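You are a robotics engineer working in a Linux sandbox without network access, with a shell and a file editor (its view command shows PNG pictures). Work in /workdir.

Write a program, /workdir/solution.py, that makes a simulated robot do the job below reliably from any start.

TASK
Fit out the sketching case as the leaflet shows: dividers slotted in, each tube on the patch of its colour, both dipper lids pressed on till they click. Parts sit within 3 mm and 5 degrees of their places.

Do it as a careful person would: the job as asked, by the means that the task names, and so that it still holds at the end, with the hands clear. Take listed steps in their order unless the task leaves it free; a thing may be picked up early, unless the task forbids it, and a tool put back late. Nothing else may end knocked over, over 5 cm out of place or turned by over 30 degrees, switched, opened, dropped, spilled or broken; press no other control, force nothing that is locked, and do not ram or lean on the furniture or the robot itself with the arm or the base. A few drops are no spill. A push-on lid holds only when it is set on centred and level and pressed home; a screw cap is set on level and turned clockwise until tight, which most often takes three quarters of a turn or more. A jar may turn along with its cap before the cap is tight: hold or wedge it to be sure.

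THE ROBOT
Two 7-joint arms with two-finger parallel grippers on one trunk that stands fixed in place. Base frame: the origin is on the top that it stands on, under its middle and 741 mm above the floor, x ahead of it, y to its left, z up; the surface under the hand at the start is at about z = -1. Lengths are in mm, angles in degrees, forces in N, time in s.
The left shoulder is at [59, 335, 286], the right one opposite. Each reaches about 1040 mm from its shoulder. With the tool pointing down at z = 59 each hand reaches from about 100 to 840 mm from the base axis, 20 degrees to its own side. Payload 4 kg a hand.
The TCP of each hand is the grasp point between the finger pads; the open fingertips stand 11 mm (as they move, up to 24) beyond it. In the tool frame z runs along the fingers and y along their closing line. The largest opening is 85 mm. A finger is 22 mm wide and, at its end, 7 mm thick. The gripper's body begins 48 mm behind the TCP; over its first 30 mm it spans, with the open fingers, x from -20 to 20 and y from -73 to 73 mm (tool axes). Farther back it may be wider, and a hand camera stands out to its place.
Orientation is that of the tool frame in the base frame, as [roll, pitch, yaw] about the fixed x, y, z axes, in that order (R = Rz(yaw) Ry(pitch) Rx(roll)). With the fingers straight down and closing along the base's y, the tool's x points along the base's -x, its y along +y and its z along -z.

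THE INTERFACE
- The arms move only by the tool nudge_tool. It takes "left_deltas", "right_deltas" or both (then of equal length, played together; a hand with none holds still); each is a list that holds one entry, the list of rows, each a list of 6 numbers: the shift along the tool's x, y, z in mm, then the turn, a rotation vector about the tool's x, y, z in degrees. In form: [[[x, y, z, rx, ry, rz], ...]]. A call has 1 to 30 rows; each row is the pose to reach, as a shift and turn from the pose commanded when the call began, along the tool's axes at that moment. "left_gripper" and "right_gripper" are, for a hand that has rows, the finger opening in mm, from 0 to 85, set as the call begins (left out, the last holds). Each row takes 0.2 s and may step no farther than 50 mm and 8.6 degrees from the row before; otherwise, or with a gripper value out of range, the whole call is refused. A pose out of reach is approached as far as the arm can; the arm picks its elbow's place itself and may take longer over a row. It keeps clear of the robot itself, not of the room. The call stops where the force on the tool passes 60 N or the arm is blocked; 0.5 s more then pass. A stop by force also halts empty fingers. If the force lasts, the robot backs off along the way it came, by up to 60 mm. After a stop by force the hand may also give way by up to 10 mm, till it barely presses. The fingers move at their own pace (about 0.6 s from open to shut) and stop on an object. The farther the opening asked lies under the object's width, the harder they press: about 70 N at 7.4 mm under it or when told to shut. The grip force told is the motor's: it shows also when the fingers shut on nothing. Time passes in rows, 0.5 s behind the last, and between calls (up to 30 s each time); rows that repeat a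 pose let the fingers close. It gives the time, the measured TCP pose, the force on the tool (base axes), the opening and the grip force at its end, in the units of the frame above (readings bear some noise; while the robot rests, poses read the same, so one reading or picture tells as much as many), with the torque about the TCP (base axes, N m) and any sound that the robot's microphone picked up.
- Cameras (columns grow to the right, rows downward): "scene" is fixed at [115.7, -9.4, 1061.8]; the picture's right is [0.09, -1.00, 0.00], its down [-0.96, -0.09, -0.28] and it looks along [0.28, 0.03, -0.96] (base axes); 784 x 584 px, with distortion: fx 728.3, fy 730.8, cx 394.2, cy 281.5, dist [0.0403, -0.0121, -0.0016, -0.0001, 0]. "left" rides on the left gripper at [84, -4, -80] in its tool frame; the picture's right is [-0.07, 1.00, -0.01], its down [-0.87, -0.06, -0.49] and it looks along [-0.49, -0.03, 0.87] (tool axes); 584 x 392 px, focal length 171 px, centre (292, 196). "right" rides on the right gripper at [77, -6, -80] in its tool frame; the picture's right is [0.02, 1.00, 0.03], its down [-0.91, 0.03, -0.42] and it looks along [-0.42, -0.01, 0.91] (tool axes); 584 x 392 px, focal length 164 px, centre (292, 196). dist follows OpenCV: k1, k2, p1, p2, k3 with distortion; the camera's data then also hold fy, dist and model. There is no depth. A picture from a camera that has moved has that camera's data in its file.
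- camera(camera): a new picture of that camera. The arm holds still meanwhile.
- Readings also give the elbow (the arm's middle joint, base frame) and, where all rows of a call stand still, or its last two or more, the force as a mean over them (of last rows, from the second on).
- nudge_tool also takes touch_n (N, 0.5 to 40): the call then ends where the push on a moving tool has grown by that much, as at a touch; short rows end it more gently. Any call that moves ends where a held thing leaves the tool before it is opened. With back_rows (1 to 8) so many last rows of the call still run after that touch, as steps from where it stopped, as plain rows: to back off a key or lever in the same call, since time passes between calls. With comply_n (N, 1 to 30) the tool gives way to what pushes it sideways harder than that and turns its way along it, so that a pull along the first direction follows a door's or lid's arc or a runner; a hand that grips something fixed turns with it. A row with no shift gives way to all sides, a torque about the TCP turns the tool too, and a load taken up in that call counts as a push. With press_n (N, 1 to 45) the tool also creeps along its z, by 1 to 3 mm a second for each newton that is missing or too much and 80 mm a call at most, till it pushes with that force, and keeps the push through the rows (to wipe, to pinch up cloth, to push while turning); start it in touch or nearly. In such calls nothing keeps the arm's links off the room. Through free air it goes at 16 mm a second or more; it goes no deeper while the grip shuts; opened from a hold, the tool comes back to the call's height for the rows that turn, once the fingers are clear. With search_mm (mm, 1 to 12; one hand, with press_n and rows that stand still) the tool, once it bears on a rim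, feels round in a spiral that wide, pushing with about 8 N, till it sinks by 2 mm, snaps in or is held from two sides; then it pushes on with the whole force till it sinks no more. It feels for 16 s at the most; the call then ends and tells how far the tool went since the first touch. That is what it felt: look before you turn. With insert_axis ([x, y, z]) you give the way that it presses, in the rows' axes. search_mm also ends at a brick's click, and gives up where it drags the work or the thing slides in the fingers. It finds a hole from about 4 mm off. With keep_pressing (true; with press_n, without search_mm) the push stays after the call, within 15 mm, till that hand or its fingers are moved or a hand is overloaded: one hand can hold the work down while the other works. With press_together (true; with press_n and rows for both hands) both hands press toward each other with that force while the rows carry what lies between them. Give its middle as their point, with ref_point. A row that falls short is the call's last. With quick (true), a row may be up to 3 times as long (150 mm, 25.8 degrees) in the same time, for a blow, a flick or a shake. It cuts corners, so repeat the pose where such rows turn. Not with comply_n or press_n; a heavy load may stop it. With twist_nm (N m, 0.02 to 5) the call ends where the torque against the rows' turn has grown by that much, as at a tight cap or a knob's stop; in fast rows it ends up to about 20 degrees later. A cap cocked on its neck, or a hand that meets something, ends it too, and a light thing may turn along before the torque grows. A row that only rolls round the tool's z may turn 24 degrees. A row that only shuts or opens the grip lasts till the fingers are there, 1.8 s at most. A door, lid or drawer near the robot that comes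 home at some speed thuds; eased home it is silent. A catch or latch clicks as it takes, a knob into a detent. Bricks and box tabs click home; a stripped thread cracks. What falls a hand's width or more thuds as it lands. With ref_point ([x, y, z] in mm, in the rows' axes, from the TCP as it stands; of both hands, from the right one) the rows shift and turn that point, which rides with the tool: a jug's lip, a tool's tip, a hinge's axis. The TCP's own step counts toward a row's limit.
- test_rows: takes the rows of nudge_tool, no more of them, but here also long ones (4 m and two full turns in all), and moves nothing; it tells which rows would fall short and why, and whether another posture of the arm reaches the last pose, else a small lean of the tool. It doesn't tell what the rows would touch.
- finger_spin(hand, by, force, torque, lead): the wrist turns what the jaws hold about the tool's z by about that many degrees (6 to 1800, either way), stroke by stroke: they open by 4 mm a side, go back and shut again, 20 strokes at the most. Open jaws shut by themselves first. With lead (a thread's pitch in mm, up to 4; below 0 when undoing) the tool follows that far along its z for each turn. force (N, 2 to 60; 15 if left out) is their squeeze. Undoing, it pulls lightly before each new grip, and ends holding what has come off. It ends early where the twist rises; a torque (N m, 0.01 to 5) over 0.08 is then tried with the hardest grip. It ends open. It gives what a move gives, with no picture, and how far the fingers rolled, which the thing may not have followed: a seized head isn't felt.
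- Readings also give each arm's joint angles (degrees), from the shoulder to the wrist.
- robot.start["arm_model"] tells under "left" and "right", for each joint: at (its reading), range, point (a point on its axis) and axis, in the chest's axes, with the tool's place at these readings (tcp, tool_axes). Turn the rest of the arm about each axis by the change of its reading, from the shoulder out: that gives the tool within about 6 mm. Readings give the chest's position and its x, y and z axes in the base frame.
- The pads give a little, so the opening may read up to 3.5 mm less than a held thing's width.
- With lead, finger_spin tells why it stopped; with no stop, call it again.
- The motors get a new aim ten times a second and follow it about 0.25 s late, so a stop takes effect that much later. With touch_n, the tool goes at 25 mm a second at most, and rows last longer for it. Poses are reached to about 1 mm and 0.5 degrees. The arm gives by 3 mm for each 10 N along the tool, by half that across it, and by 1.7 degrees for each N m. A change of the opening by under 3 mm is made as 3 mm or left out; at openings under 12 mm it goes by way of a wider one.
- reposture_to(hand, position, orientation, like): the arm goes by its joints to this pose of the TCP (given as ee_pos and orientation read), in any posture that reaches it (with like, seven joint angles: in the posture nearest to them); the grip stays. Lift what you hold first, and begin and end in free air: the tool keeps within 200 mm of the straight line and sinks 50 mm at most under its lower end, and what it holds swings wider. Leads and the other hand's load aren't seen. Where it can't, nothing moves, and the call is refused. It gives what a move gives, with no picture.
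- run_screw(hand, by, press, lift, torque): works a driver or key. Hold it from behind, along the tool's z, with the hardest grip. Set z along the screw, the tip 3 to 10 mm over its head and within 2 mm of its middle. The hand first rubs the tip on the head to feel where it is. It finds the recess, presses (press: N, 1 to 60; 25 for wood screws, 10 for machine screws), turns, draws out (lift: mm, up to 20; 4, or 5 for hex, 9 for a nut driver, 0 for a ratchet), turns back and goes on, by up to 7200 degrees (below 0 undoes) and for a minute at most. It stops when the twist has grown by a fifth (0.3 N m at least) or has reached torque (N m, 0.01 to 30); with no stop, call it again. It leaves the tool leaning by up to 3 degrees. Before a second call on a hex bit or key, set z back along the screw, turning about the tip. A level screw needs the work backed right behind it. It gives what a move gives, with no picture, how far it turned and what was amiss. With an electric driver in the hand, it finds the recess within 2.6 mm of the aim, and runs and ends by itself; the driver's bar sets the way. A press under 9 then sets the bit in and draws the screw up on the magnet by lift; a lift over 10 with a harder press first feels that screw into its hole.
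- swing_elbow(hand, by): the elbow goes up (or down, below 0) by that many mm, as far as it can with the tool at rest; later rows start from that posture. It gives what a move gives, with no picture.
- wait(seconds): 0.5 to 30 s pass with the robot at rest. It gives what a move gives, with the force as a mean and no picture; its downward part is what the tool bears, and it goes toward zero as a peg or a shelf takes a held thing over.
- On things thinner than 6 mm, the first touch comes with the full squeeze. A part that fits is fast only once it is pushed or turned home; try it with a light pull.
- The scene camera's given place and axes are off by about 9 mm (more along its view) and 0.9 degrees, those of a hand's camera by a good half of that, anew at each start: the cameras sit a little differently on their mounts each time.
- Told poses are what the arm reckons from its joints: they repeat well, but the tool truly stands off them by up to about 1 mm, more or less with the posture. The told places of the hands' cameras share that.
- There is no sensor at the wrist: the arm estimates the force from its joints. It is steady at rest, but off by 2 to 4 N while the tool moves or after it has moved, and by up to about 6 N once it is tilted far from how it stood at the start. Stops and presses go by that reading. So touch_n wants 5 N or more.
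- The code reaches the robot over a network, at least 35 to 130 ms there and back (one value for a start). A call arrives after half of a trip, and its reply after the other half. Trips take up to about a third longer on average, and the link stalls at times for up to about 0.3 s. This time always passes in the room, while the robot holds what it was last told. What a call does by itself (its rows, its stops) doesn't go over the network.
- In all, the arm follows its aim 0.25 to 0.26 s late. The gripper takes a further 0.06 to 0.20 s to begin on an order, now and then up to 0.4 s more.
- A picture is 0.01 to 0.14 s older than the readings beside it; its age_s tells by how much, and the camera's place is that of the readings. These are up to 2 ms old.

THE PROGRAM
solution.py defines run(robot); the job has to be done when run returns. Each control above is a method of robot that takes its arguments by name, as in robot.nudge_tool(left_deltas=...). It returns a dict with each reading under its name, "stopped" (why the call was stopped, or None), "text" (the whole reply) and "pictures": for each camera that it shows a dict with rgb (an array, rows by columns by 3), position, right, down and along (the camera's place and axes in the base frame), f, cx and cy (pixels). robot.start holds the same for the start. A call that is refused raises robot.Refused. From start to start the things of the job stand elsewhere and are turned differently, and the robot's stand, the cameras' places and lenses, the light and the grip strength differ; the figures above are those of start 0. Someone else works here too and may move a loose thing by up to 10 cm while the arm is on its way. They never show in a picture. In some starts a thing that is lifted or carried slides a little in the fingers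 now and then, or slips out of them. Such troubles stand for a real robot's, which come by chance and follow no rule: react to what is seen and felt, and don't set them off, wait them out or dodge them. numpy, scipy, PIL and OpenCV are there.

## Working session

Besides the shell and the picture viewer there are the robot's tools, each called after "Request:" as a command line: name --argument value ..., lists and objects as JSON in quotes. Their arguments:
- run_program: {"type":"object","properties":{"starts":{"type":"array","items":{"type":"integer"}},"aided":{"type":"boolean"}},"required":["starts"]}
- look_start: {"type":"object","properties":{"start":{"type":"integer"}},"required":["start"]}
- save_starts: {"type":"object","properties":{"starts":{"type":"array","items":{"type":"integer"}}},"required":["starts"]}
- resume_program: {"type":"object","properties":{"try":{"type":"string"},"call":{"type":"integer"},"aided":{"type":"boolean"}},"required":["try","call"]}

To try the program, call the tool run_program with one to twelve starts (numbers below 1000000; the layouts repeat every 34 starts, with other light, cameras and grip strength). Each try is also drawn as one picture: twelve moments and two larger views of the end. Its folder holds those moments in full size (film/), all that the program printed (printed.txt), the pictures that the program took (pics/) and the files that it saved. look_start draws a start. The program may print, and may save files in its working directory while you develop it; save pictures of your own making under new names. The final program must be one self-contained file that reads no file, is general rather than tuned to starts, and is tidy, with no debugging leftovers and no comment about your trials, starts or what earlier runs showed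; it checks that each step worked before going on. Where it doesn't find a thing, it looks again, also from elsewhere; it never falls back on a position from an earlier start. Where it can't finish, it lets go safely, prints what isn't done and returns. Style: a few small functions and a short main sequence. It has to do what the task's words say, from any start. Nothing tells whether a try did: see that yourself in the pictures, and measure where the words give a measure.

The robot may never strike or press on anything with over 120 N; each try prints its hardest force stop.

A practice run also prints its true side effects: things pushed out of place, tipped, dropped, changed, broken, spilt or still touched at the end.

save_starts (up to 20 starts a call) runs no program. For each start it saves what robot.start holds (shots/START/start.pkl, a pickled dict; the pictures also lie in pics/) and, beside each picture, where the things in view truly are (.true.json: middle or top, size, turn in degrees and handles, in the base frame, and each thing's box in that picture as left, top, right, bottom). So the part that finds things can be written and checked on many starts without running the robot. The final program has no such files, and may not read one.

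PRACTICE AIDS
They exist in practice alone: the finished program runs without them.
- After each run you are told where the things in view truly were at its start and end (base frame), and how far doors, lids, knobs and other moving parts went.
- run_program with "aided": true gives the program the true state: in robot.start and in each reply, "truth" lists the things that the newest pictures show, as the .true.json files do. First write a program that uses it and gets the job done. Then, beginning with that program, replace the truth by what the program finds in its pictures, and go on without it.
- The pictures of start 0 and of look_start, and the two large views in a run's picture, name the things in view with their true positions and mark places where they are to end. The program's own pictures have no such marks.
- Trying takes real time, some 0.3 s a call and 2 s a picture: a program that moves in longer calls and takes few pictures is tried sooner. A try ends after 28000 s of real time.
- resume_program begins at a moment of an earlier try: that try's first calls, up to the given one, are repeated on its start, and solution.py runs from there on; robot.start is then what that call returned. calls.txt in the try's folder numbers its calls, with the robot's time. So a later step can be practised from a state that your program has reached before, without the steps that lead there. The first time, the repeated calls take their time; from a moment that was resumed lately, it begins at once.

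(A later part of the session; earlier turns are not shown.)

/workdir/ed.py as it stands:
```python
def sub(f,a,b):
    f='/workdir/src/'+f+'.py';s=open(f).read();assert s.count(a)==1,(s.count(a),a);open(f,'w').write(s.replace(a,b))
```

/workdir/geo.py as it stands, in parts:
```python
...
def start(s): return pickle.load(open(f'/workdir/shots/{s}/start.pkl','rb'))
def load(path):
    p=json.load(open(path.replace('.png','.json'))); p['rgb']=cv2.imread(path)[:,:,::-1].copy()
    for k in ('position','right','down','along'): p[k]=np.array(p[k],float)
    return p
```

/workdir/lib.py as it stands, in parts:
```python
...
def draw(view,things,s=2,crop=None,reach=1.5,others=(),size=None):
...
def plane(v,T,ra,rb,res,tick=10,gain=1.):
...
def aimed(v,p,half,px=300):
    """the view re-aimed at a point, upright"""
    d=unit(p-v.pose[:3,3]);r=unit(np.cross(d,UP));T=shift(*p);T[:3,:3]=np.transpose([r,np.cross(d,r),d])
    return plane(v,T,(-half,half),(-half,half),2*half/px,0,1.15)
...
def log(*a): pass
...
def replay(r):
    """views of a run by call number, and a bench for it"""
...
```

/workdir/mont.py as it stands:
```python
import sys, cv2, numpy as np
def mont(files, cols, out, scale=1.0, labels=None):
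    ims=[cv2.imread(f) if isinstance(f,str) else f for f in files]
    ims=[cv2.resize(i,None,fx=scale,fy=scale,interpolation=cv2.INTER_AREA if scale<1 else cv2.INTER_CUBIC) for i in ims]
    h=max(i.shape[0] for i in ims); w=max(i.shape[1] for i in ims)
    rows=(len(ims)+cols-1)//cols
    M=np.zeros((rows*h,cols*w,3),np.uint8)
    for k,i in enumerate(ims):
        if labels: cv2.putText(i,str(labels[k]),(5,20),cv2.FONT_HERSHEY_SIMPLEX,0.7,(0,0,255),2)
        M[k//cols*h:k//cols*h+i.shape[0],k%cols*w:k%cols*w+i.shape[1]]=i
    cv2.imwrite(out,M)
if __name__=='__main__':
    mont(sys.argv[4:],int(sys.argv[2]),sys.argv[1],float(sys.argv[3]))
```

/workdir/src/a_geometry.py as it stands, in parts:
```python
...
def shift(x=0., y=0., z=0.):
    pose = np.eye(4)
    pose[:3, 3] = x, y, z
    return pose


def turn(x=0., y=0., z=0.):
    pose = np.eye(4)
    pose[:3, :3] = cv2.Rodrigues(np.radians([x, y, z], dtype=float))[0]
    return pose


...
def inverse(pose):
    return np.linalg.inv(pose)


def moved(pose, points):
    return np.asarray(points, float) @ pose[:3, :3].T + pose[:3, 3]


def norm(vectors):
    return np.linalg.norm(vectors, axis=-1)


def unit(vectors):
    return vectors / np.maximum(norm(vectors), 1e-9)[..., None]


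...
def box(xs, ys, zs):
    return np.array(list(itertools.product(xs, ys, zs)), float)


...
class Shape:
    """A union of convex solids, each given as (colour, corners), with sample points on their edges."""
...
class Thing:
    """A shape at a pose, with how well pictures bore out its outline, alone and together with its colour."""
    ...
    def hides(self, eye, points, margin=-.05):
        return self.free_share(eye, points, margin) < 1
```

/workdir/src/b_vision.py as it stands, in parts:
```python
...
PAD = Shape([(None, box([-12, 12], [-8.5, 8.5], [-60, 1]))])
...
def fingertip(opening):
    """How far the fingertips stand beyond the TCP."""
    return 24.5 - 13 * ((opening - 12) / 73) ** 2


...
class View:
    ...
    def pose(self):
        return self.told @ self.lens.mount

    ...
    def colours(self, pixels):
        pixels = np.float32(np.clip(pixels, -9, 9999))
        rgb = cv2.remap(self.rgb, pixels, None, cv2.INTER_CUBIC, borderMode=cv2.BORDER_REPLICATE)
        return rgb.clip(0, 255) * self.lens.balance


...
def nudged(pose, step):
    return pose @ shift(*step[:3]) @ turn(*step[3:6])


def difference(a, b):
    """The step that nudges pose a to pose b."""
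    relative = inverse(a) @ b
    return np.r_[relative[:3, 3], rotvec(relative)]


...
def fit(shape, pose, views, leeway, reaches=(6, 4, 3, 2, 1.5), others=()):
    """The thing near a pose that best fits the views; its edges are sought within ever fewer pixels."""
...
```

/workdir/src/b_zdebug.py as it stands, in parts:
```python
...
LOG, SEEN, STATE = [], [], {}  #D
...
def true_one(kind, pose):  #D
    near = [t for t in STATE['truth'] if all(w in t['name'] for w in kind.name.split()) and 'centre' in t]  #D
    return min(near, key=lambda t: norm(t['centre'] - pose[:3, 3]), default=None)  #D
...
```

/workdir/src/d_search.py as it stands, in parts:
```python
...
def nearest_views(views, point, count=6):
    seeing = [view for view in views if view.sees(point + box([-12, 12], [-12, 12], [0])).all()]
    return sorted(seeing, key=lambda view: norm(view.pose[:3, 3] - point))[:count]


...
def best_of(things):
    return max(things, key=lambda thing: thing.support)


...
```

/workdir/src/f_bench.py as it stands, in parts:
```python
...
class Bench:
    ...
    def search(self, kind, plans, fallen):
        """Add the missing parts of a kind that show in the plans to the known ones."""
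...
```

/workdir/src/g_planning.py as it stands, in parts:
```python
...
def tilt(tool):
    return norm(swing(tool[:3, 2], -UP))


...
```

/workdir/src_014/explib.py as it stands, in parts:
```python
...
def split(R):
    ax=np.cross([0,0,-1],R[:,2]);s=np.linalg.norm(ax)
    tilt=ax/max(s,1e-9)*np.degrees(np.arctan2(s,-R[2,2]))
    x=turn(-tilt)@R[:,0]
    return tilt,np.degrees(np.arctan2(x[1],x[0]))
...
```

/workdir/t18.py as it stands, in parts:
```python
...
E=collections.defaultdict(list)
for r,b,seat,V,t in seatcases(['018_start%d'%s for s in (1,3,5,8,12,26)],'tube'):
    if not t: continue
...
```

```bash
cd /workdir && for s in 12 1; do sed -n '/==== lid/,/==== soap/p' runs/018_start$s/log.txt | grep -v -E '^ *\. |^case|^plan|^gripped|^sway [12]' | cut -c1-150 | head -42; echo; done; grep -A30 'TROUBLE lid' runs/018_start5/log.txt | tail -42 | head -24 | cut -c1-200
```

```text
==== lid call 520 cpu 128.22
seen lid [-183.5 -97.9 0.1] yaw -0.0 tilt [ 0.2 -0.1] support 0.62 moved [ 0.1 -0.14 0.32 0.19 0.12 -0. ] [0.62 0.64] last 0.59 3
hold [ 0.3 -0.1 0.01 0.01 0.05 -0. ] 0.58 slid [ 1.26 -0.12 -4.18 -0. 5.17 0. ] 0.88 w 0.22 18.1
SLID
hold [ 0.16 0. 0.06 -0. 0.07 0. ] 0.58 slid [-0.98 0.04 2.39 0.01 -1.57 0. ] 0.59 w 0.22 18.1
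hold [ 0.2 0.03 0.03 0.01 0.06 -0. ] 0.69 slid [ 1.14 0.03 -1.82 -0. 1.42 -0. ] 0.7 w 0.22 18.4
down lid [-0.84 0.04 1.35 -0.28 0.1 0.05] short 1.35
SEAT lid [ 2.17 1.82 3.54 -8.86 11.84 -0. ] support 0.51 [0.3 0.51]
SEAT lid [-0.09 2.42 3.97 -9.47 10.73 -0. ] support 0.46 [0.3 0.46]
SEAT lid [ 1.08 1.12 2.11 0.26 -0.28 0. ] support 0.53 [0.53 0.55]
TROUBLE lid stopped in row 3 (right hand): the held thing left the tool; the commanded pose is now the measured one
 not lid [-118.6 5.4 0.5] yaw -0.0 tilt [ 0. -0.] support 0.23
 not lid [-161.9 -6.1 0.4] yaw -0.0 tilt [-0. -0.] support 0.10
 not lid [-142.7 239.1 5.3] yaw 2.9 tilt [27.3 7.1] support 0.09
 not lid [-103.6 -78.6 0.4] yaw 179.5 tilt [ -1.6 110.9] support 0.33
 not lid [-132.5 268.5 24.8] yaw 153.3 tilt [46.5 80.8] support 0.24
 not lid [-107.5 -99.1 4.4] yaw 179.9 tilt [ -7. -71.1] support 0.22
found lid [ -17.2 -328. 0.3] yaw -0.0 tilt [ 0. -0.3] support 0.73
 not lid [-182.7 -205.7 -8.3] yaw -0.6 tilt [-8.6 6.1] support 0.28
 not lid [ 81. -208.7 0.3] yaw 0.0 tilt [0. 0.] support 0.23
seen lid [ -16.8 -328.2 0.6] yaw -0.0 tilt [ 0.2 -0.1] support 0.62 moved [ 0.36 -0.24 0.28 0.18 0.26 -0. ] [0.62 0.63] last 0.72 3
hold [ 0.1 -0.03 0.01 -0.03 -0.06 0. ] 0.53 slid [ -0.8 -0.05 0.5 0. -27.91 -0. ] 0.82 w 0.22 17.8
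SLID
hold [-0.22 0.08 0. -0.01 -0.08 -0. ] 0.31 slid [-2.64 0.17 -5.34 -0.01 -0.64 0. ] 0.44 w 0.22 17.6
hold [-0.44 0. -0.01 0. -0.06 -0. ] 0.5 slid [-0.41 0.2 -4.33 -0.01 -1.62 0. ] 0.5 w 0.22 18.4
sway 0 [ 7.79 0.88 -9.58 -0.13 0.69 -0.14]
hold [ 0.22 -0.14 -0.01 0.01 -0.15 -0. ] 0.43 slid [ 0.35 -0.1 -5.37 0. -1.38 -0. ] 0.49 w 0.22 18.1
hold [-0.02 -0.05 -0.01 -0. -0.12 -0. ] 0.51 slid [ 0.02 -0. -4.75 0. -1.12 -0. ] 0.51 w 0.22 18.3
sway 0 [ 6.75 -0.7 -10.1 -0.08 0.33 -0.06]
TROUBLE lid it does not go down into its seat
hold [-0.09 -0.07 -0.01 0.01 -0.01 0. ] 0.27 slid [-1.29 0.02 -5.5 -0. 0.38 0. ] 0.31 w 0.22 18.4
found lid [ -0.9 -331.1 0.1] yaw -0.0 tilt [ 0.2 -0.1] support 0.70
 not lid [ -96.1 -447.4 -10.4] yaw 0.0 tilt [-0.4 -1.5] support 0.00
 not lid [ 26. -459.4 -10.8] yaw -0.0 tilt [-4. 2.1] support 0.00
seen lid [ -0.7 -331.5 0.7] yaw 0.0 tilt [-0.1 -0.4] support 0.62 moved [ 0.18 -0.46 0.59 -0.32 -0.31 0. ] [0.62 0.6 ] last 0.72 3
hold [-0.11 0.12 -0.03 0.01 0.03 -0. ] 0.48 slid [ -0.98 0.03 0.5 -0. -29.23 -0. ] 0.82 w 0.22 18.1
SLID
hold [-0.14 -0.06 0.01 0. -0.02 -0. ] 0.23 slid [-1.88 0.06 -0.16 -0. 0.3 -0. ] 0.3 w 0.22 18.7
hold [-0.21 -0.1 -0.02 0.01 -0. -0. ] 0.52 slid [-0.35 -0.12 -0.42 -0.01 1.95 0. ] 0.53 w 0.22 18.2
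sway 0 [ 5.88 0.4 -9.04 -0.13 0.07 0.03]
hold [ 0.15 0. 0. 0. -0.01 0. ] 0.49 slid [ 0.07 -0.03 -4.4 0. -0.25 -0. ] 0.47 w 0.22 18.8
hold [ 0.52 -0.12 -0.03 0.01 0.01 0. ] 0.45 slid [ 0.58 -0.11 -0.27 0.01 -0.07 -0. ] 0.43 w 0.22 18.3

==== lid call 505 cpu 145.49
seen lid [ -84.8 -228.5 2. ] yaw 0.4 tilt [ 2.5 -2. ] support 0.75 moved [ 0.47 0.03 0.55 2.33 -1.63 0.48] [0.67 0.75] last 0.8 3
hold [ 0.46 0.06 0.06 -0.03 -0.05 -0. ] 0.61 slid [ -0.33 -0.01 1. -0. -33.5 -0. ] 0.82 w 0.14 22.3
hold [-0.06 -0.2 -0.02 0.07 -0. 0. ] 0.53 slid [ 2.49 -0.55 -4.62 0.15 2.55 0. ] 0.62 w 0.14 21.7
hold [ 0.01 -0.16 0.02 0.05 0.14 0. ] 0.67 slid [ 2.16 -0.33 -3.82 0.08 2.22 0. ] 0.74 w 0.14 21.5
sway 0 [-0.26 -0.56 -7.77 -0.1 0.22 -0.22]
down lid [-0.75 -0.31 1.77 0.19 0.42 0.42] short 1.78
SEAT lid [-0.44 0.53 1.7 0.13 -0.21 -0. ] support 0.65 [0.65 0.67]
SEAT lid [ 0.04 0.74 0.84 0.08 -0.3 -0. ] support 0.68 [0.68 0.68]
==== lid call 551 cpu 147.96
seen lid [-216.3 -53. -9.3] yaw -0.3 tilt [ 1.4 -3. ] support 0.77 moved [ 0.4 -0.75 0.37 1.23 -3.34 -0.23] [0.67 0.77] last 0.74 3
hold [-0.04 -0.06 -0.04 0.01 0.04 0. ] 0.59 slid [ -0.57 -0.02 0.33 0. -33.79 0. ] 0.87 w 0.14 21.7
SLID
TROUBLE lid it needs a better grip
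hold [-0.03 -0.01 0.01 0. -0.11 0. ] 0.86 slid [-0.08 -0.04 0.5 -0. 0.95 0. ] 0.87 w 0.14 21.7
found lid [ 2.3 -330. 1.5] yaw -0.0 tilt [ 0.2 -0.3] support 0.74
 not lid [ -82.8 -453.1 -8.1] yaw -0.1 tilt [-4.2 1.7] support 0.00
 not lid [ 37.7 -451.7 -10.5] yaw 0.2 tilt [-4. -3.9] support 0.00
seen lid [ 2.2 -330.1 1.2] yaw -0.0 tilt [0. 0.2] support 0.65 moved [-0.08 -0.09 -0.28 -0.16 0.45 -0. ] [0.65 0.72] last 0.78 3
hold [ 0.21 0.14 0.06 -0.01 0.01 -0. ] 0.51 slid [ -0.18 0.03 0.59 0. -33.64 0. ] 0.74 w -0.36 18.4
SLID
TROUBLE lid it needs a better grip
hold [ 0.14 0.01 0.02 -0. -0.09 -0. ] 0.75 slid [ 0.14 0.03 0.96 -0. -0.38 0. ] 0.78 w -0.36 18.7
found lid [ 6.5 -330.3 1.3] yaw -0.0 tilt [ 0.4 -0. ] support 0.72
 not lid [-137.7 -193.2 -9.6] yaw -0.0 tilt [1.5 0.2] support 0.42
 not lid [ 31.8 -453.6 -11.1] yaw 0.0 tilt [-0. 0.] support 0.00
seen lid [ 6.4 -330. 1.1] yaw 0.0 tilt [ 0.3 -0.2] support 0.67 moved [-0.13 0.31 -0.22 -0.06 -0.14 0. ] [0.67 0.72] last 0.78 3
hold [ 0.31 0.08 0.09 -0.01 0.02 0. ] 0.53 slid [ -0.82 0.12 1.1 -0.01 -30.66 -0. ] 0.74 w -0.36 18.8
hold [ 0.72 -0.25 0.19 0.07 0.12 -0. ] 0.52 slid [ 2.41 -0.28 -4.67 0.08 5.36 -0. ] 0.63 w -0.36 19.1
hold [-0.15 -0.17 -0.11 0.05 -0.11 -0. ] 0.58 slid [ 0.73 -0.16 -3.91 0.02 5.35 -0. ] 0.82 w -0.36 18.8
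down lid [-0.28 -0.1 1.31 -0.03 -0.08 -0.07] short 1.31
SEAT lid [ 1.01 1.52 1.62 0.51 -0.18 -0. ] support 0.68 [0.68 0.7 ]
SEAT lid [ 1.31 1.23 0.93 0.33 -0.06 0. ] support 0.73 [0.73 0.72]
SEAT lid [-1.4 -1.74 0.51 0.14 -0.19 -0. ] support 0.65 [0.65 0.65]
SEAT lid [ 0.74 0.82 0.71 0.26 -0.19 0. ] support 0.68 [0.68 0.68]
==== soap call 675 cpu 156.65

plan right 0.41 59.56 tilt 0.25
 . 610 r t 997.2 [ 16.42 -430.32 130.06] az 29.94 [0.09 0.05] F [ 0.5 0.8 -0.4] M [-0.07 0.1 0.1 ] w 59.1 0.0 J [ -5 28 1 104 -1 48 42]  
 . 611 r t 999.7 [ -40.48 -395.63 85.16] az 0.14 [ 0. -0.1] F [ 0.3 -0.7 0.3] M [0.3 0.03 0.2 ] w 59.1 0.1 J [ -2 26 0 119 0 34 8]  
 . 612 picture
 . 613 r t 1001.8 [ -40.72 -265.55 84.76] az 0.24 [-0.1 -0.1] F [ 0. -0.1 0.2] M [ 0.09 -0.01 0.15] w 59.1 0.0 J [ 18 27 0 118 0 35 -12]  
 . 614 picture
 . 615 r t 1003.2 [ 0.11 -331.99 74.76] az -0.26 [0.2 0.3] F [ 0.2 -0.8 0.7] M [0.2 0.11 0.17] w 59.1 0.0 J [ 7 31 0 112 0 37 -1]  
 . 616 picture
seen lid [ -0.3 -331.5 1.5] yaw -0.0 tilt [-0.2 0.1] support 0.61 moved [-0.12 -0.68 0.29 -0.46 0.02 -0. ] [0.61 0.68] last 0.73 3
 . 617 r t 1004.8 [ -0.3 -330.14 55.96] az 0.04 [-0. 0.1] F [-0.3 0.5 0.5] M [-0.03 0.1 0.2 ] w 59.1 0.0 J [ 8 33 0 113 0 33 -2]  
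--
TROUBLE lid it does not go down into its seat
 . 659 r t 1064.4 [-31.78 46.03 84.56] az 60.04 [ 24.9 -14.48] F [-0.7 0.2 0.4] M [-0.15 -0.07 0.01] w 44.1 24.0 J [ 38 35 -12 115 -30 4 48]  
 . 660 picture
hold [ 0.29 0.09 -0.03 -0. -0.09 -0. ] 0.68 slid [ 0.24 0.11 -5.39 -0.01 -0.52 -0. ] 0.74 w 0.54 24.0
 . 661 r t 1067.4 [ 22.52 -173.74 155.16] az 59.84 [ 19.97 -11.61] F [-0.5 0.6 0.5] M [-0.21 0.07 0.2 ] w 44.1 23.9 J [ 13 22 -4 115 -31 32 74]  
 . 662 r t 1070.4 [ 6.22 -300.34 89.36] az 60.44 [ 24.04 -12.33] F [-1. -0.4 -0.4] M [-0.07 -0.12 0.12] w 40.2 0.0 J [-12 30 -6 122 -50 31 118] stopped (right hand): the held thing left the tool; the 
Traceback (most recent call last):
 File "solution.py", line 1399, in fill
 place(bench, arm, seat.on_base())
 ~~~~~^^^^^^^^^^^^^^^^^^^^^^^^^^^^
 File "solution.py", line 1286, in place
 raise Trouble('it does not go down into its seat')
<run_path>.Trouble: it does not go down into its seat
```

```bash
cd /workdir && cat > t20.py <<'E'
from lib import *
for r in sys.argv[1:]:
    b=replay(r);prev=None;n=0;out=[]
    for e in b.S['seen']:
        if not e['held']: prev=None;continue
        STATE['truth']=e['truth'];k=b.K[e['held'][0]];t=true_one(k,e['tool']@e['held'][1])
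        if not t: continue
        v=np.r_[moved(inverse(e['tool']),t['centre']),t.get('tilt') or 0]
        if prev is None: n+=1
        elif norm((v-prev)[:3])>2 or abs(v-prev)[3]>2.5 and 'tube' not in k.name: out.append((e['n'],k.name,(v-prev).round(1),'tool tilt',round(tilt(e['tool'])-pt,1)))
        prev=v;pt=tilt(e['tool'])
    print(r,n,'lifts')
    for o in out: print('  ',*o)
E
python3 t20.py 018_start{1,3,5,8,12,26}; grep -h -B4 'left the tool; the commanded pose is now the measured one $' runs/018_start{26,12}/log.txt | sed -E 's/ M \[[^]]*\]//; s/ J \[[^]]*\]//' | cut -c1-150; grep -h "heard" runs/018*/log.txt | grep -o "{.*}" | sort | uniq -c
```

```text
018_start1 16 lifts
   767 brush [ 0.9 -0.3  0.2  3. ] tool tilt 4.2
   791 brush [ 0.5  0.2  0.1 11. ] tool tilt -11.4
018_start3 16 lifts
   213 short divider [-0.7  0.4  0.3 -9. ] tool tilt -8.3
   345 red tube [ 1.4 -1.   1.1  2. ] tool tilt 2.1
   619 sponge [-0.  -1.7  1.1  0. ] tool tilt 19.3
   657 brush [-0.7 -0.9 -0.4 17. ] tool tilt -16.5
   682 brush [-1.  -0.  -0.2 30. ] tool tilt -1.8
018_start5 13 lifts
   197 short divider [  1.4   1.1  -0.6 -10. ] tool tilt -10.7
018_start8 16 lifts
   744 brush [ 0.1  0.8 -0.4 19. ] tool tilt 9.4
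018_start12 17 lifts
   1305 brush [ 0.2 -0.8 -0.2 17. ] tool tilt 11.0
018_start26 9 lifts
   151 short divider [-8.3  0.5 59.4 88. ] tool tilt -0.0
   199 short divider [ 0.1 -0.9  0.2 -8. ] tool tilt -7.9
 . 148 l t 268.7 [ 23.35 291.06 84.44] az 0.16 [ 0.3 -0.2] F [ 0.1 0.7 -1.8] w 4.0 63.7  
 . 149 picture
hold [ 0.1 -0.08 -0.02 0.02 -0.03 0.12] 0.57 slid [-1.2 -0.09 -4.82 0.02 0.04 0.02] 0.61 w 0.16 63.7
truehold short divider [-0.13 0.5 1.15] tilt 0 0.33
 . 150 l t 271.7 [ 40.59 239.64 82.84] az -32.14 [ 0.31 -0.07] F [0.2 1.1 0.2] w 0.0 54.5 stopped (left hand): the held thing left the tool; the comma
--
 . 553 r t 883.2 [-12.46 104.81 62.13] az 89.96 [-7.69 11.44] F [ 1. -1.8 20.9] w 12.8 1.7  
 . 554 r t 884.9 [-11.54 105.02 60.63] az 89.86 [-7.57 11.35] F [ 3.2 -0.1 25.2] w 22.4 2.7  
 . 555 r t 886.2 [-11.8 105.35 61.33] az 89.76 [-7.36 11.26] F [ 3.3 -0.5 31.5] w 12.0 3.6  
 . 556 r t 887.5 [-11.9 105.36 61.13] az 89.76 [-7.16 11.26] F [ 3.4 -1. 38.9] w 12.4 4.5  
 . 557 r t 889.0 [-10. 105.27 61.53] az 89.56 [-6.92 11.28] F [-0.6 -0.4 0.6] w 12.4 0.3 stopped in row 3 (right hand): the held thing left the tool; 
--
 . 575 r t 915.5 [-15.58 105.74 59.53] az 87.66 [-7.3 10.44] F [ 1. -1.2 28.8] w 10.8 3.0  
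 . 576 r t 916.7 [-15.57 105.84 59.33] az 87.76 [-7.12 10.42] F [ 0.4 -1.7 34.5] w 11.2 4.0  
 . 577 r t 918.0 [-15.55 106.03 59.13] az 87.76 [-6.82 10.5 ] F [ 0.3 -2.4 41.9] w 11.2 3.8  
 . 578 r t 919.2 [-15.42 106.32 59.03] az 87.76 [-6.52 10.49] F [-0.3 -3. 47.6] w 11.6 4.7  
 . 579 r t 922.7 [-16.67 107.86 63.93] az 87.86 [-8.59 10.97] F [-1.2 -0.6 1.9] w 12.8 0.1 stopped in row 15 (right hand): the held thing left the too
--
 . 592 r t 939.1 [-21.73 99.73 61.23] az 89.16 [ 0.89 -0.51] F [-0.1 -3.3 20.2] w 12.8 0.0  
 . 593 r t 940.9 [-21.65 99.52 60.83] az 89.26 [ 1.29 -0.92] F [ 0.4 -2. 25.8] w 11.2 6.4  
 . 594 r t 942.1 [-22.18 99.27 59.93] az 89.26 [ 1.39 -1.02] F [ 1.2 -0.7 29.2] w 11.2 6.1  {'heard': 'snap'}
 . 595 r t 944.5 [-22.29 100.09 60.73] az 89.16 [ 0.3 -0.2] F [1.3 0.2 1.2] w 10.0 0.7  
 . 596 r t 945.5 [-22.23 99.68 83.73] az 89.16 [ 0.3 -0.1] F [ 0.5 0.3 -0.9] w 12.8 0.0 stopped in row 3 (right hand): the held thing left the tool; t
      9 {'heard': 'snap'}
```

```bash
cd /workdir && cat > t21.py <<'E'
from lib import *
ims=[]
for r,ns in (('018_start5',(515,517,519)),('018_start12',(533,535,537)),('018_start1',(564,))):
    b=replay(r)
    for n in ns:
        e=min((e for e in b.S['seen'] if e['held']),key=lambda e:abs(e['n']-n));v=b.V[e['n']]
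        ims.append(draw(v,[Thing(b.K[e['held'][0]],e['tool']@e['held'][1])],3.4,50))
mont(ims,4,'v/s.png',1)
E
python3 t21.py
```

```text
(no output)
```

View /workdir/v/s.png

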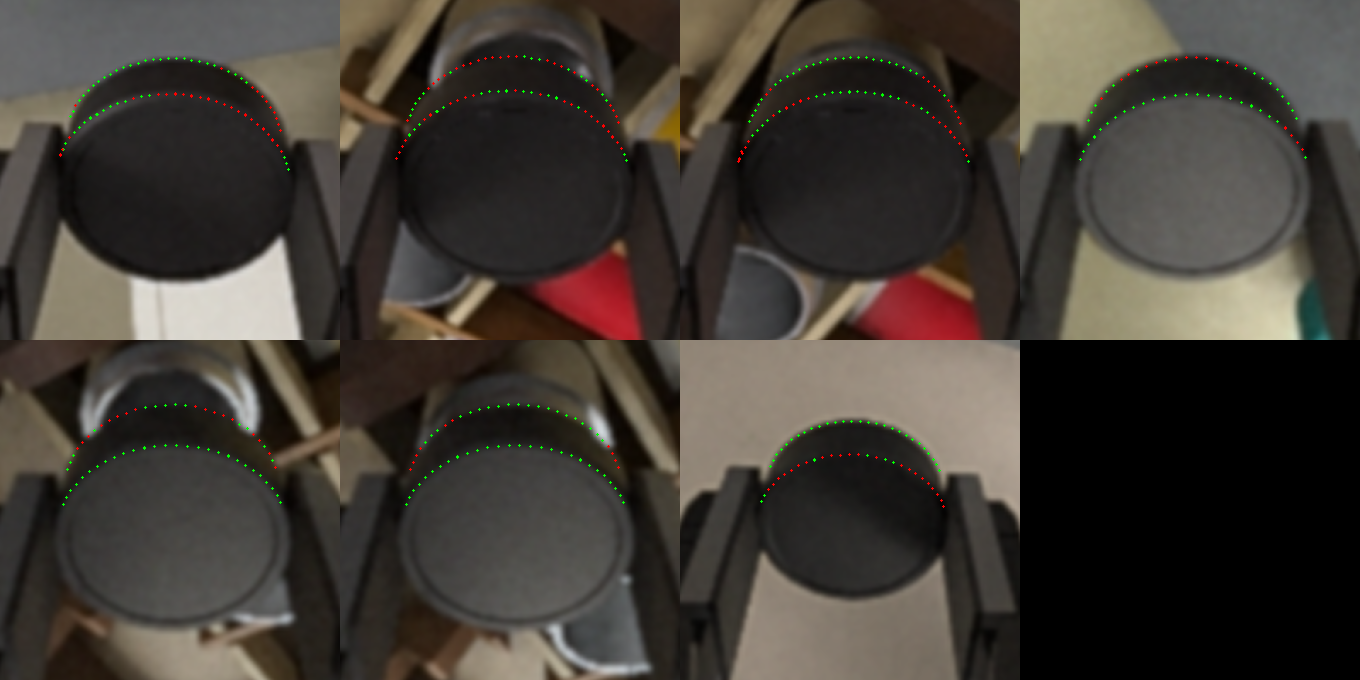

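```bash
cd /workdir && cat > /tmp/e.py <<'E'
import sys;sys.path.insert(0,'/workdir')
from ed import sub
sub('b_vision',"""PAD = Shape([(None, box([-12, 12], [-8.5, 8.5], [-60, 1]))])
PALM = Shape([(None, box([-21, 21], [-80, 80], [-140, -36]))])
""","")
sub('b_vision',"""def likeness(""",'''@functools.lru_cache
def gripper(opening):
    """The gripper's shape in the tool's frame."""
    inner, tip = opening / 2, fingertip(opening)
    pad = np.r_[box([-11.2, 11.2], [inner, inner + 7.5], [tip, tip - 38]), box([-7.5, 7.5], [inner + 14], [tip - 5, tip - 38])]
    outer = np.r_[box([-14, 14], [inner + 7, inner + 15], [tip - 31]), box([-15, 15], [inner + 7, 63 + opening / 7], [-52, -72])]
    link = np.r_[box([-20, 20], [inner + 1, inner + 13], [tip - 40, tip - 48]), box([-20, 20], [7, 19], [-70])]
    body = np.r_[box([-20, 20], [-40, 40], [-56]), box([-38, 38], [-45, 45], [-85, -140])]
    return Shape([(None, body)] + [(None, solid * [1, side, 1]) for solid in (pad, outer, link) for side in (-1, 1)])


def likeness(''')
sub('b_vision',"""        tips = tool @ shift(z=fingertip(opening))
        self.blockers = [Thing(PALM, tips)] + [Thing(PAD, tips @ shift(y=side * (opening / 2 + 7.5)))
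                                               for side in (-1, 1)]
""","""        self.blockers = [Thing(gripper(round(opening)), tool)]
""")
sub('a_geometry',"import itertools\n","import functools\nimport itertools\n")
E
python3 /tmp/e.py; cat > t22.py <<'E'
from lib import *
ims=[];b=replay('018_start5')
for w in (4,12,25,44,60,85):
    e=min(b.S['seen'],key=lambda e:abs(e['w']-w));v=b.V[e['n']]
    s=1.6;xs,ys=np.meshgrid(np.arange(150,434,1/s),np.arange(180,392,1/s))
    d=np.dstack([(xs-v.centre[0])/v.focal,(ys-v.centre[1])/v.focal,1+0*xs])*300
    m=v.blockers[0].hides(v.pose[:3,3],moved(v.pose,d.reshape(-1,3)),.6).reshape(xs.shape)
    im=(255*(v.colours(np.dstack([xs,ys]))/255)**.6).clip(0,255).astype(np.uint8)[:,:,::-1].copy()
    cv2.drawContours(im,cv2.findContours(m.astype(np.uint8),cv2.RETR_LIST,cv2.CHAIN_APPROX_NONE)[0],-1,(0,0,255),1);ims.append(im)
mont(ims,3,'v/s.png',1)
E
python3 t22.py
```

```text
(no output)
```

View /workdir/v/s.png

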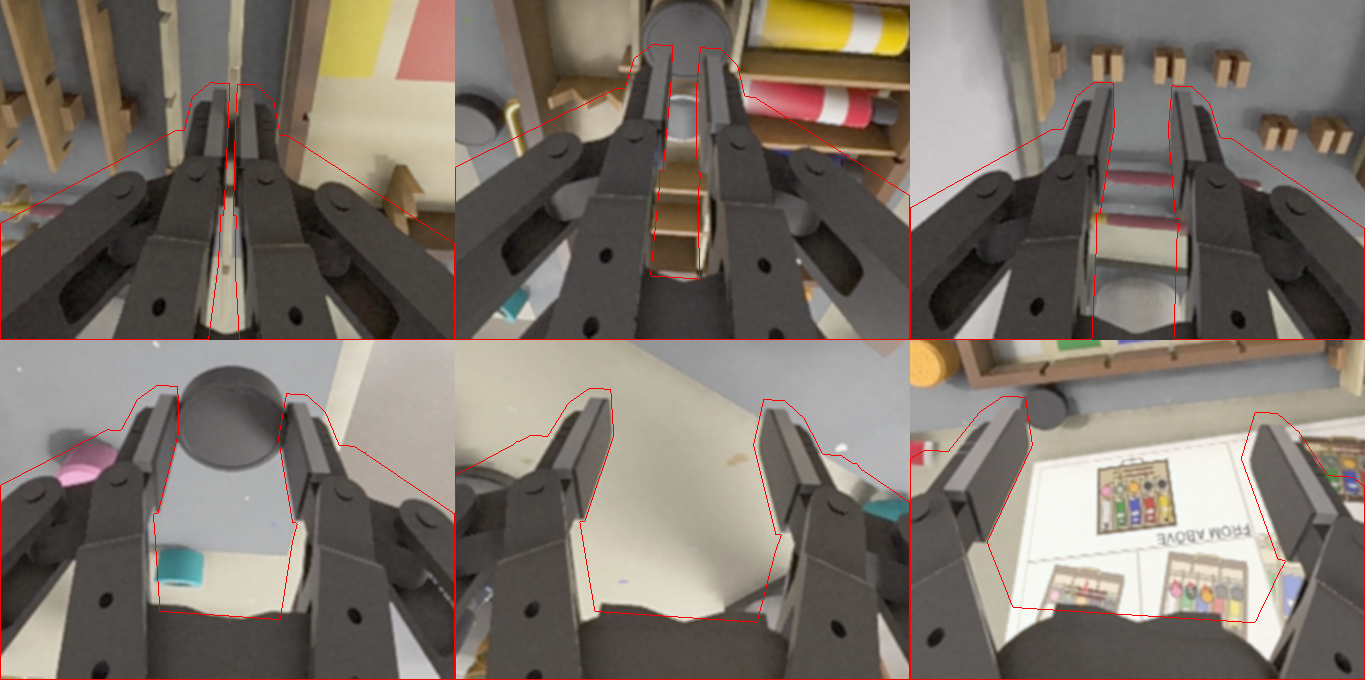

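```bash
cd /workdir && python3 - <<'E'
import sys;sys.path.insert(0,'/workdir')
from ed import sub
sub('b_vision',"[-40, 40], [-56])","[-40, 40], [-50])")
E
cat > t23.py <<'E'
from lib import *
import collections
R=collections.defaultdict(list);rng=np.random.default_rng(0)
def test(kind,pose,view):
    seen = fit(kind, pose, [view], kind.fixable * [1, .5, .7, .5, 1, .5], (3, 2, 1.5))
    slid = best_of(fit(kind, nudged(pose, step), [view], kind.fixable * [6, .5, 4, .5, 10, .5], (7, 5, 3, 2, 1.5))
                   for step in np.r_[np.eye(6)[::2], -np.eye(6)[::2]] * [7, 0, 5, 0, 400 / kind.half[0], 0])
    return seen,slid
for r in ['018_start%d'%s for s in (1,3,8,12)]:
    b=replay(r);first=None
    for e in b.S['seen']:
        if not e['held']: first=None;continue
        if first is None: first=e['held'][1]
        k=b.K[e['held'][0]];P=e['tool']@first;v=b.V[e['n']]
        s,l=test(k,P,v);d=difference(P,l.pose)
        Q=e['tool']@shift(z=15)@shift(*unit(rng.normal(size=3)*[1,0,1])*4)@turn(y=rng.normal()*4)@shift(z=-15)@first
        s2,l2=test(k,Q,v)
        R[k.name if k.family=='divider' else k.family].append([s.outlined,s.outlined/l.outlined,abs(d[0]),abs(d[2]),abs(d[4]),s2.outlined/l2.outlined,s2.outlined/s.outlined])
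    del b
for k,v in R.items(): print(k,len(v),'\n',np.percentile(v,[0,50,100],axis=0))
E
python3 t23.py
```

```text
long divider 24 
 [[0.5  0.84 0.04 0.01 0.02 0.55 0.55]
 [0.7  0.97 0.46 0.63 0.86 0.83 0.86]
 [0.83 1.01 7.45 6.99 6.19 0.98 1.07]]
short divider 48 
 [[0.5  0.86 0.03 0.02 0.   0.29 0.23]
 [0.68 0.96 0.45 0.87 2.04 0.87 0.89]
 [0.82 1.04 7.18 5.3  5.56 1.02 1.08]]
tube 62 
 [[0.34 0.9  0.   0.   0.03 0.09 0.09]
 [0.67 0.99 0.26 0.42 1.04 0.41 0.4 ]
 [0.79 1.04 1.21 1.64 4.68 0.98 1.02]]
dipper 24 
 [[0.6  0.96 0.04 0.   0.01 0.22 0.22]
 [0.7  1.   0.55 0.47 0.51 0.56 0.54]
 [0.87 1.08 1.5  1.69 4.   1.   1.06]]
lid 74 
 [[ 0.14  0.25  0.    0.02  0.07  0.07  0.08]
 [ 0.43  0.83  1.1   1.52  5.29  0.42  0.6 ]
 [ 0.8   1.18  8.03  4.07 29.22  0.89  1.41]]
soap 12 
 [[ 0.45  0.96  0.18  0.13  0.09  0.05  0.05]
 [ 0.61  0.99  0.58  0.51  1.44  0.46  0.46]
 [ 0.76  1.    1.03  2.   13.31  0.86  0.87]]
tape 12 
 [[0.62 0.92 0.03 0.05 0.31 0.21 0.23]
 [0.76 1.   0.3  0.55 0.76 0.66 0.66]
 [0.89 1.02 0.88 1.04 3.06 0.96 0.96]]
sponge 12 
 [[ 0.17  0.38  0.18  0.51  0.13  0.04  0.04]
 [ 0.66  0.95  0.8   1.61  3.07  0.11  0.13]
 [ 0.84  0.99  5.79  4.58 16.81  0.89  1.03]]
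brush 24 
 [[0.37 0.83 0.09 0.06 0.08 0.41 0.42]
 [0.56 0.97 0.61 1.68 1.74 0.77 0.79]
 [0.66 1.06 2.15 4.13 7.68 1.02 1.05]]
```

```bash
cd /workdir && cat > t21.py <<'E'
from lib import *
ims=[];L=[]
for r in ['018_start%d'%s for s in (1,3,8,12)]:
    b=replay(r);first=None;c=0
    for e in b.S['seen']:
        if not e['held']: first=None;continue
        if first is None: first=e['held'][1];i=0
        i+=1
        k=b.K[e['held'][0]]
        if k.name not in ('lid','sponge') or i>3: continue
        P=e['tool']@first;v=b.V[e['n']]
        s=fit(k, P, [v], k.fixable * [1, .5, .7, .5, 1, .5], (3, 2, 1.5))
        if s.outlined<.42 and (c<3 or k.name=='sponge'): c+=1;ims.append(draw(v,[s],2.7,50));L.append('%s %d %d %.2f'%(r[9:],e['n'],i,s.outlined))
mont(ims,5,'v/s.png',1,L)
E
python3 t21.py
```

```text
(no output)
```

View /workdir/v/s.png

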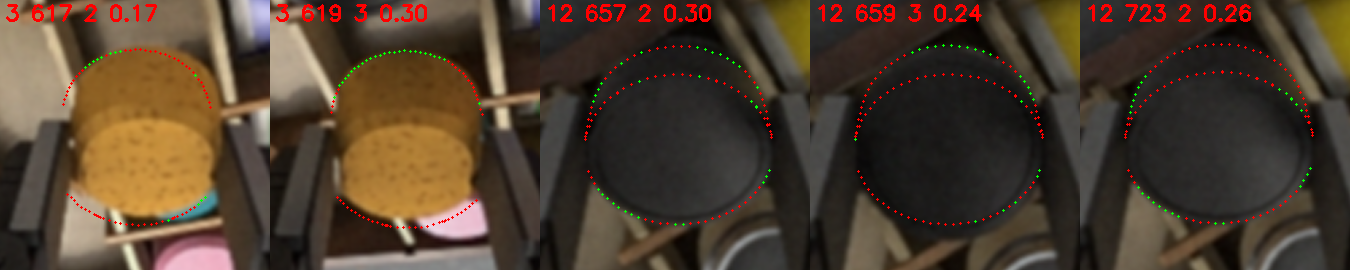

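```bash
cd /workdir && cat > t24.py <<'E'
import re,sys,glob,collections,pickle,numpy as np
np.set_printoptions(suppress=True,precision=1,linewidth=200)
vec=lambda l: np.array(re.search(r'\[([^\]]*)\]',l)[1].split(),float)
for f in sorted(glob.glob('runs/%s*/log.txt'%sys.argv[1])):
    E=collections.defaultdict(list);L=open(f).readlines();sc=pickle.load(open(f.replace('log.txt','state.pkl'),'rb'))['scale']
    for a,b in zip(L,L[1:]):
        if b.startswith('trueseat'): E[b[:b.index('[')].split()[-1]].append(vec(a)[:3]-vec(b))
    print(f[9:-8],*['%s %s'%(k,np.median(v,0)) for k,v in E.items()])
    P=[vec(l) for l in L if re.match('found (long|short|brush)',l)][:8]
    print('   %.3f'%sc,np.array(sorted(p[1] for p in P[:6]))/sc,np.median([p[0] for p in P[:6]])/sc,np.array(sorted(tuple(p[:2]) for p in P[6:])).ravel()/sc)
E
python3 t24.py 018; cat > t21.py <<'E'
from lib import *
b=replay('018_start3');sc=b.scale
V=[b.V[n] for n in b.N if 640<n<680]
V=[v for v in V if moved(inverse(b.board),v.pose[:3,3])[1]>150]
print(len(V))
V2=[b.V[n] for n in b.N if 195<n<212]
ims=[plane(V2,b.board@shift(z=z),(-90,150),(150,410),.5,20) for z in (8,12)]+[plane(V[-4:],b.board@shift(z=8),(-220,-90),(150,410),.5,20)]
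cv2.imwrite('v/s.png',np.hstack(ims))
E
python3 t21.py
```

```text
start1 divider [ 0.4 -0.6 -1.1] tube [-1.4  0.3 -2.5] dipper [-0.5  0.   1.1] sponge [-0.4  0.5  0.8] brush [ 1.5 -0.  -1.3]
   0.972 [172.4 209.  250.8 289.7 329.6 368.2] 32.77524845775464 [-167.9  297.2 -118.2  297.1]
start12 divider [ 0.1 -0.1 -0.2] tube [-1.4 -1.  -2.3] dipper [-0.3  0.4  0.2] sponge [-0.4 -0.2  1. ] brush [ 0.5 -0.1  0.1]
   0.970 [165.9 209.7 250.1 289.6 329.  368.5] 28.920096585321605 [-171.4  296.9 -121.8  296.9]
start26 divider [0.4 0.1 1.1] tube [-1.  -0.2 -2.8]
   1.010 [171.9 208.3 248.4 287.5 326.7 367.3] 29.25299747211962 [-169.7  294.6 -120.6  294.9]
start3 divider [-0.2 -0.2  0.6] tube [-0.2  0.7 -2.6] dipper [ 1.  -0.2  0.4] sponge [0.9 0.1 1.1] brush [ 1.1 -0.1  0.6]
   1.023 [171.9 208.  248.  287.2 326.5 365.5] 29.330760834823337 [-170.1  294.9 -120.2  294.9]
start5 divider [ 0.  -0.3 -0.1] tube [-1.2  0.3 -1.1] dipper [ 0.3 -0.8  1.5]
   1.030 [173.4 209.8 250.3 289.5 329.3 369. ] 29.55115462428749 [-169.9  297.1 -120.1  297.1]
start8 divider [0.3 0.2 0.7] tube [-1.8 -0.5 -1.8] dipper [-0.7 -0.   1.8] sponge [-0.4 -0.3  1.1] brush [ 0.9 -0.1  0.6]
   0.985 [172.5 208.7 248.6 288.2 327.4 367.4] 28.18619996382736 [-172.3  295.8 -121.9  295.5]
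6
```

View /workdir/v/s.png

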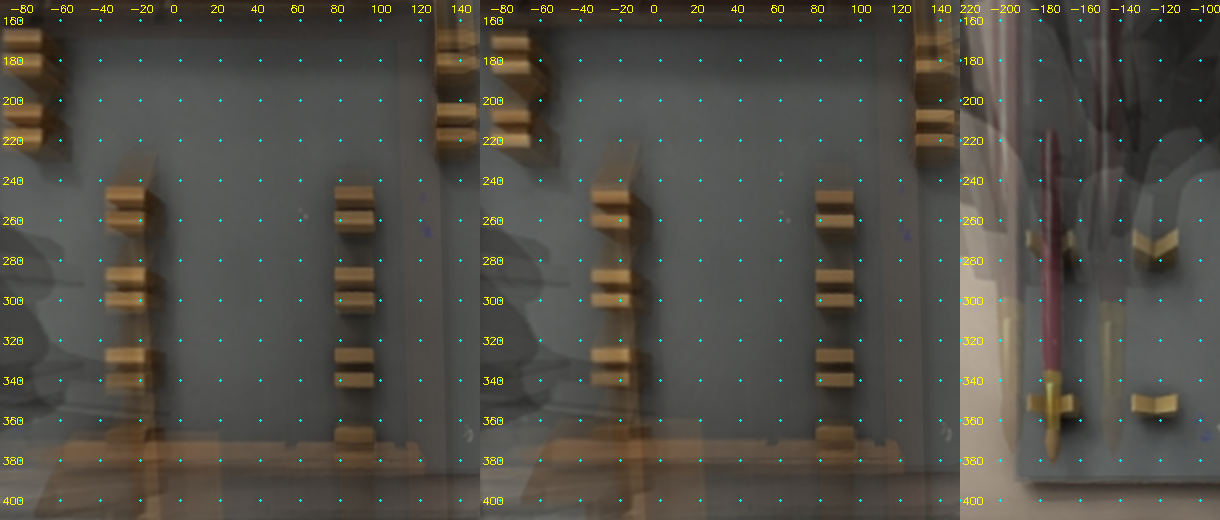

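```bash
cd /workdir && grep -B7 -A3 'TROUBLE blue' runs/018_start26/log.txt | cut -c1-200; grep -A3 'line .*, in' runs/018_start26/log.txt | grep -E 'File' | cut -c1-100; grep -B6 -A3 'TROUBLE lid' runs/018_start8/log.txt | cut -c1-200; cat t15.py; python3 -c "
import pickle;s=pickle.load(open('shots/0/start.pkl','rb'));print(s['arm_model']['left']['range']);print({k:v for k,v in s['pictures']['scene'].items() if k!='rgb'})"
```

```text
 . 305 l t 543.2 [-225.84 -353.34 13.84] az 88.46 [ -1.57 -10.46] F [-0.5 0.4 -0.4] M [-0.2 -0.3 0.23] w 26.4 38.6 J [ 76 67 7 46 4 64 -166]  
gripped blue tube 0.99 38.6
 . 306 l t 544.5 [-226.36 -353.81 26.24] az 88.46 [ -1.57 -10.46] F [ 0.6 1.6 -1. ] M [-0.24 -0.12 0.05] w 26.4 38.2 J [ 76 66 7 45 4 65 -166]  
 . 307 l t 545.9 [-225.54 -353.35 85.64] az 88.46 [ -1.57 -10.46] F [-0.6 1.1 0.7] M [-0.12 -0.24 0.11] w 26.4 38.1 J [ 76 62 8 42 3 72 -165]  
 . 308 picture
hold [-0.04 -0.7 0.47 -0.01 0.29 0.05] 0.7 slid [-0.06 -0.75 0.57 -0. 3.24 0.04] 0.73 w 0.99 38.1
truehold blue tube [-0.98 -0.61 -4.15] tilt 6 9.27
TROUBLE blue tube the arm has no free way there
 . 309 picture
hold [ 0.01 -0.12 0.1 -0.01 0.34 -0.05] 0.7 slid [-0.02 -0.15 0.08 0.01 3.14 -0.04] 0.72 w 0.99 38.1
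truehold blue tube [-1.08 -0.02 -3.55] tilt 6 8.99
 File "solution.py", line 1399, in fill
 File "solution.py", line 1276, in place
 File "solution.py", line 842, in travel
 File "solution.py", line 1428, in g
 File "solution.py", line 1414, in run
 File "solution.py", line 1421, in finish
 File "solution.py", line 1407, in fill
 . 547 l t 876.9 [-214.4 -125.46 9.21] az 165.38 [ 0.46 -0.22] F [-1.6 1.2 1.1] M [-0.41 -0.03 0.06] w 41.2 17.2 J [ 4 69 -34 50 33 69 -22]  
gripped lid -0.4 17.2
 . 548 l t 878.2 [-214.81 -125.52 21.01] az 165.38 [ 0.46 -0.22] F [-0.8 0. 0.3] M [-0.14 0.12 -0.02] w 41.2 18.2 J [ 4 68 -34 50 33 70 -22]  
 . 549 l t 879.8 [-214.54 -125.85 81.31] az 165.38 [ 0.46 -0.22] F [0.4 0.5 0.2] M [-0.1 0.09 0.22] w 41.2 17.2 J [ 4 64 -34 46 31 76 -20]  
 . 550 picture
hold [ 0.06 0.05 -0.05 0.01 -0.34 0. ] 0.68 slid [ 1.13 0.08 -3.01 -0.03 7.11 0.01] 0.69 w -0.4 17.2
TROUBLE lid the arm has no free way there
 . 551 l t 881.5 [-214.24 -125.78 84.91] az 165.38 [ 0.46 -0.22] F [-0.3 -0.5 0.5] M [-0.14 0.09 0.08] w 41.2 17.4 J [ 5 64 -34 46 31 77 -20]  
 . 552 picture
hold [-0.13 -0.4 -0.08 0.02 -0.32 0. ] 0.71 slid [ 1.3 -0.25 -3.82 -0.07 7.74 0.01] 0.72 w -0.4 17.4
from lib import *
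from multiprocessing import Pool
FD=pickle.load(open('found2.pkl','rb'))
def bench(s):
    hist=[];fake_moves(hist);D=caldata(s);b=Bench(Fake(s));b.scale=sc=np.mean(list(D['sc'].values()));b.case=Thing(Shape(empty_case(),sc),D['case']['left']);b.set_board(b.case.pose)
    b.ground,b.seats=Thing(Shape(GROUND,sc),b.board),leaflet(sc);K={x.kind.name:x.kind for x in b.seats}
    b.loose=[Thing(K[n],P) for n in FD[s] for P in FD[s][n]];return b
def one(s):
    b=bench(s);line=[];t=time.time()
    for seat in b.seats:
        try:
            part,arm,(cost,g,tool,op)=choose(b,seat)
            arm.opening=op;h=hover_pose(b,tool);n=len(side_views(arm,part.position,h));arm.travel(h,2);b.loose.remove(part)
            arm.held=g.hold;arm.move(above(b,tool,g.hold,55));T=way_in(b,arm,seat,g.hold,tool)[1];st=T is None
            G=spare_place(b,arm) if st else release_pose(b,T,g.hold)
            arm.travel(above(b,G,g.hold,50));arm.held=None
            if cost>25 or st or n==0: line.append('%s%s%d%s%s t%d'%(seat.kind.name[:2],arm.name[0].upper(),cost,'*'*(2-n),'S'*st,tilt(tool)))
        except Trouble as e:
            line.append(seat.kind.name+':'+str(e))
            for a in b.arms: a.held=None
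        seat.found=seat.pose
    print(s,*line,'%.0fs'%(time.time()-t),sep='  ',flush=True)
if __name__=='__main__':
    import cProfile
    if 'P' in os.environ: cProfile.run('one(1)',sort='cumtime')
    else: Pool(2).map(one,[int(a) for a in sys.argv[1:]] or STARTS,1)
[[-175.0, 175.0], [-126.0, 126.0], [-175.0, 175.0], [2.0, 145.0], [-175.0, 175.0], [-117.0, 117.0], [-175.0, 175.0]]
{'position': array([ 115.7,   -9.4, 1061.8]), 'right': array([ 0.0902, -0.9959,  0.    ]), 'down': array([-0.9561, -0.0866, -0.2801]), 'along': array([ 0.2789,  0.0253, -0.96  ]), 'f': 728.3, 'cx': 394.2, 'cy': 281.5, 'fy': 730.8, 'dist': array([ 0.0403, -0.0121, -0.0016, -0.0001,  0.    ]), 'model': 'radial', 'age_s': 0.129}
```

```bash
cd /workdir && cat > t21.py <<'E'
from lib import *
ims=[]
for r in ('018_start3','018_start8'):
    b=replay(r);M=b.S['moments'][min(b.S['moments'])]
    P=[p for n,p in M['loose'] if n=='sponge'][0]
    V=nearest_views([b.V[n] for n in b.N[:16]],P[:3,3],8)
    V=sorted(V,key=lambda v:unit(v.pose[:3,3]-P[:3,3])[2])[:2]
    n=[e['n'] for e in b.S['seen'] if e['held'] and e['held'][0]=='sponge'][0];i=b.N.index(n)
    ims+=[aimed(v,P[:3,3],32,260) for v in V+[b.V[b.N[i-2]],b.V[b.N[i-3]]]]
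    e=b.S['seen'][i];ims.append(aimed(b.V[n],(e['tool']@e['held'][1])[:3,3],32,260))
mont(ims,5,'v/s.png',1)
E
python3 t21.py
```

```text
(no output)
```

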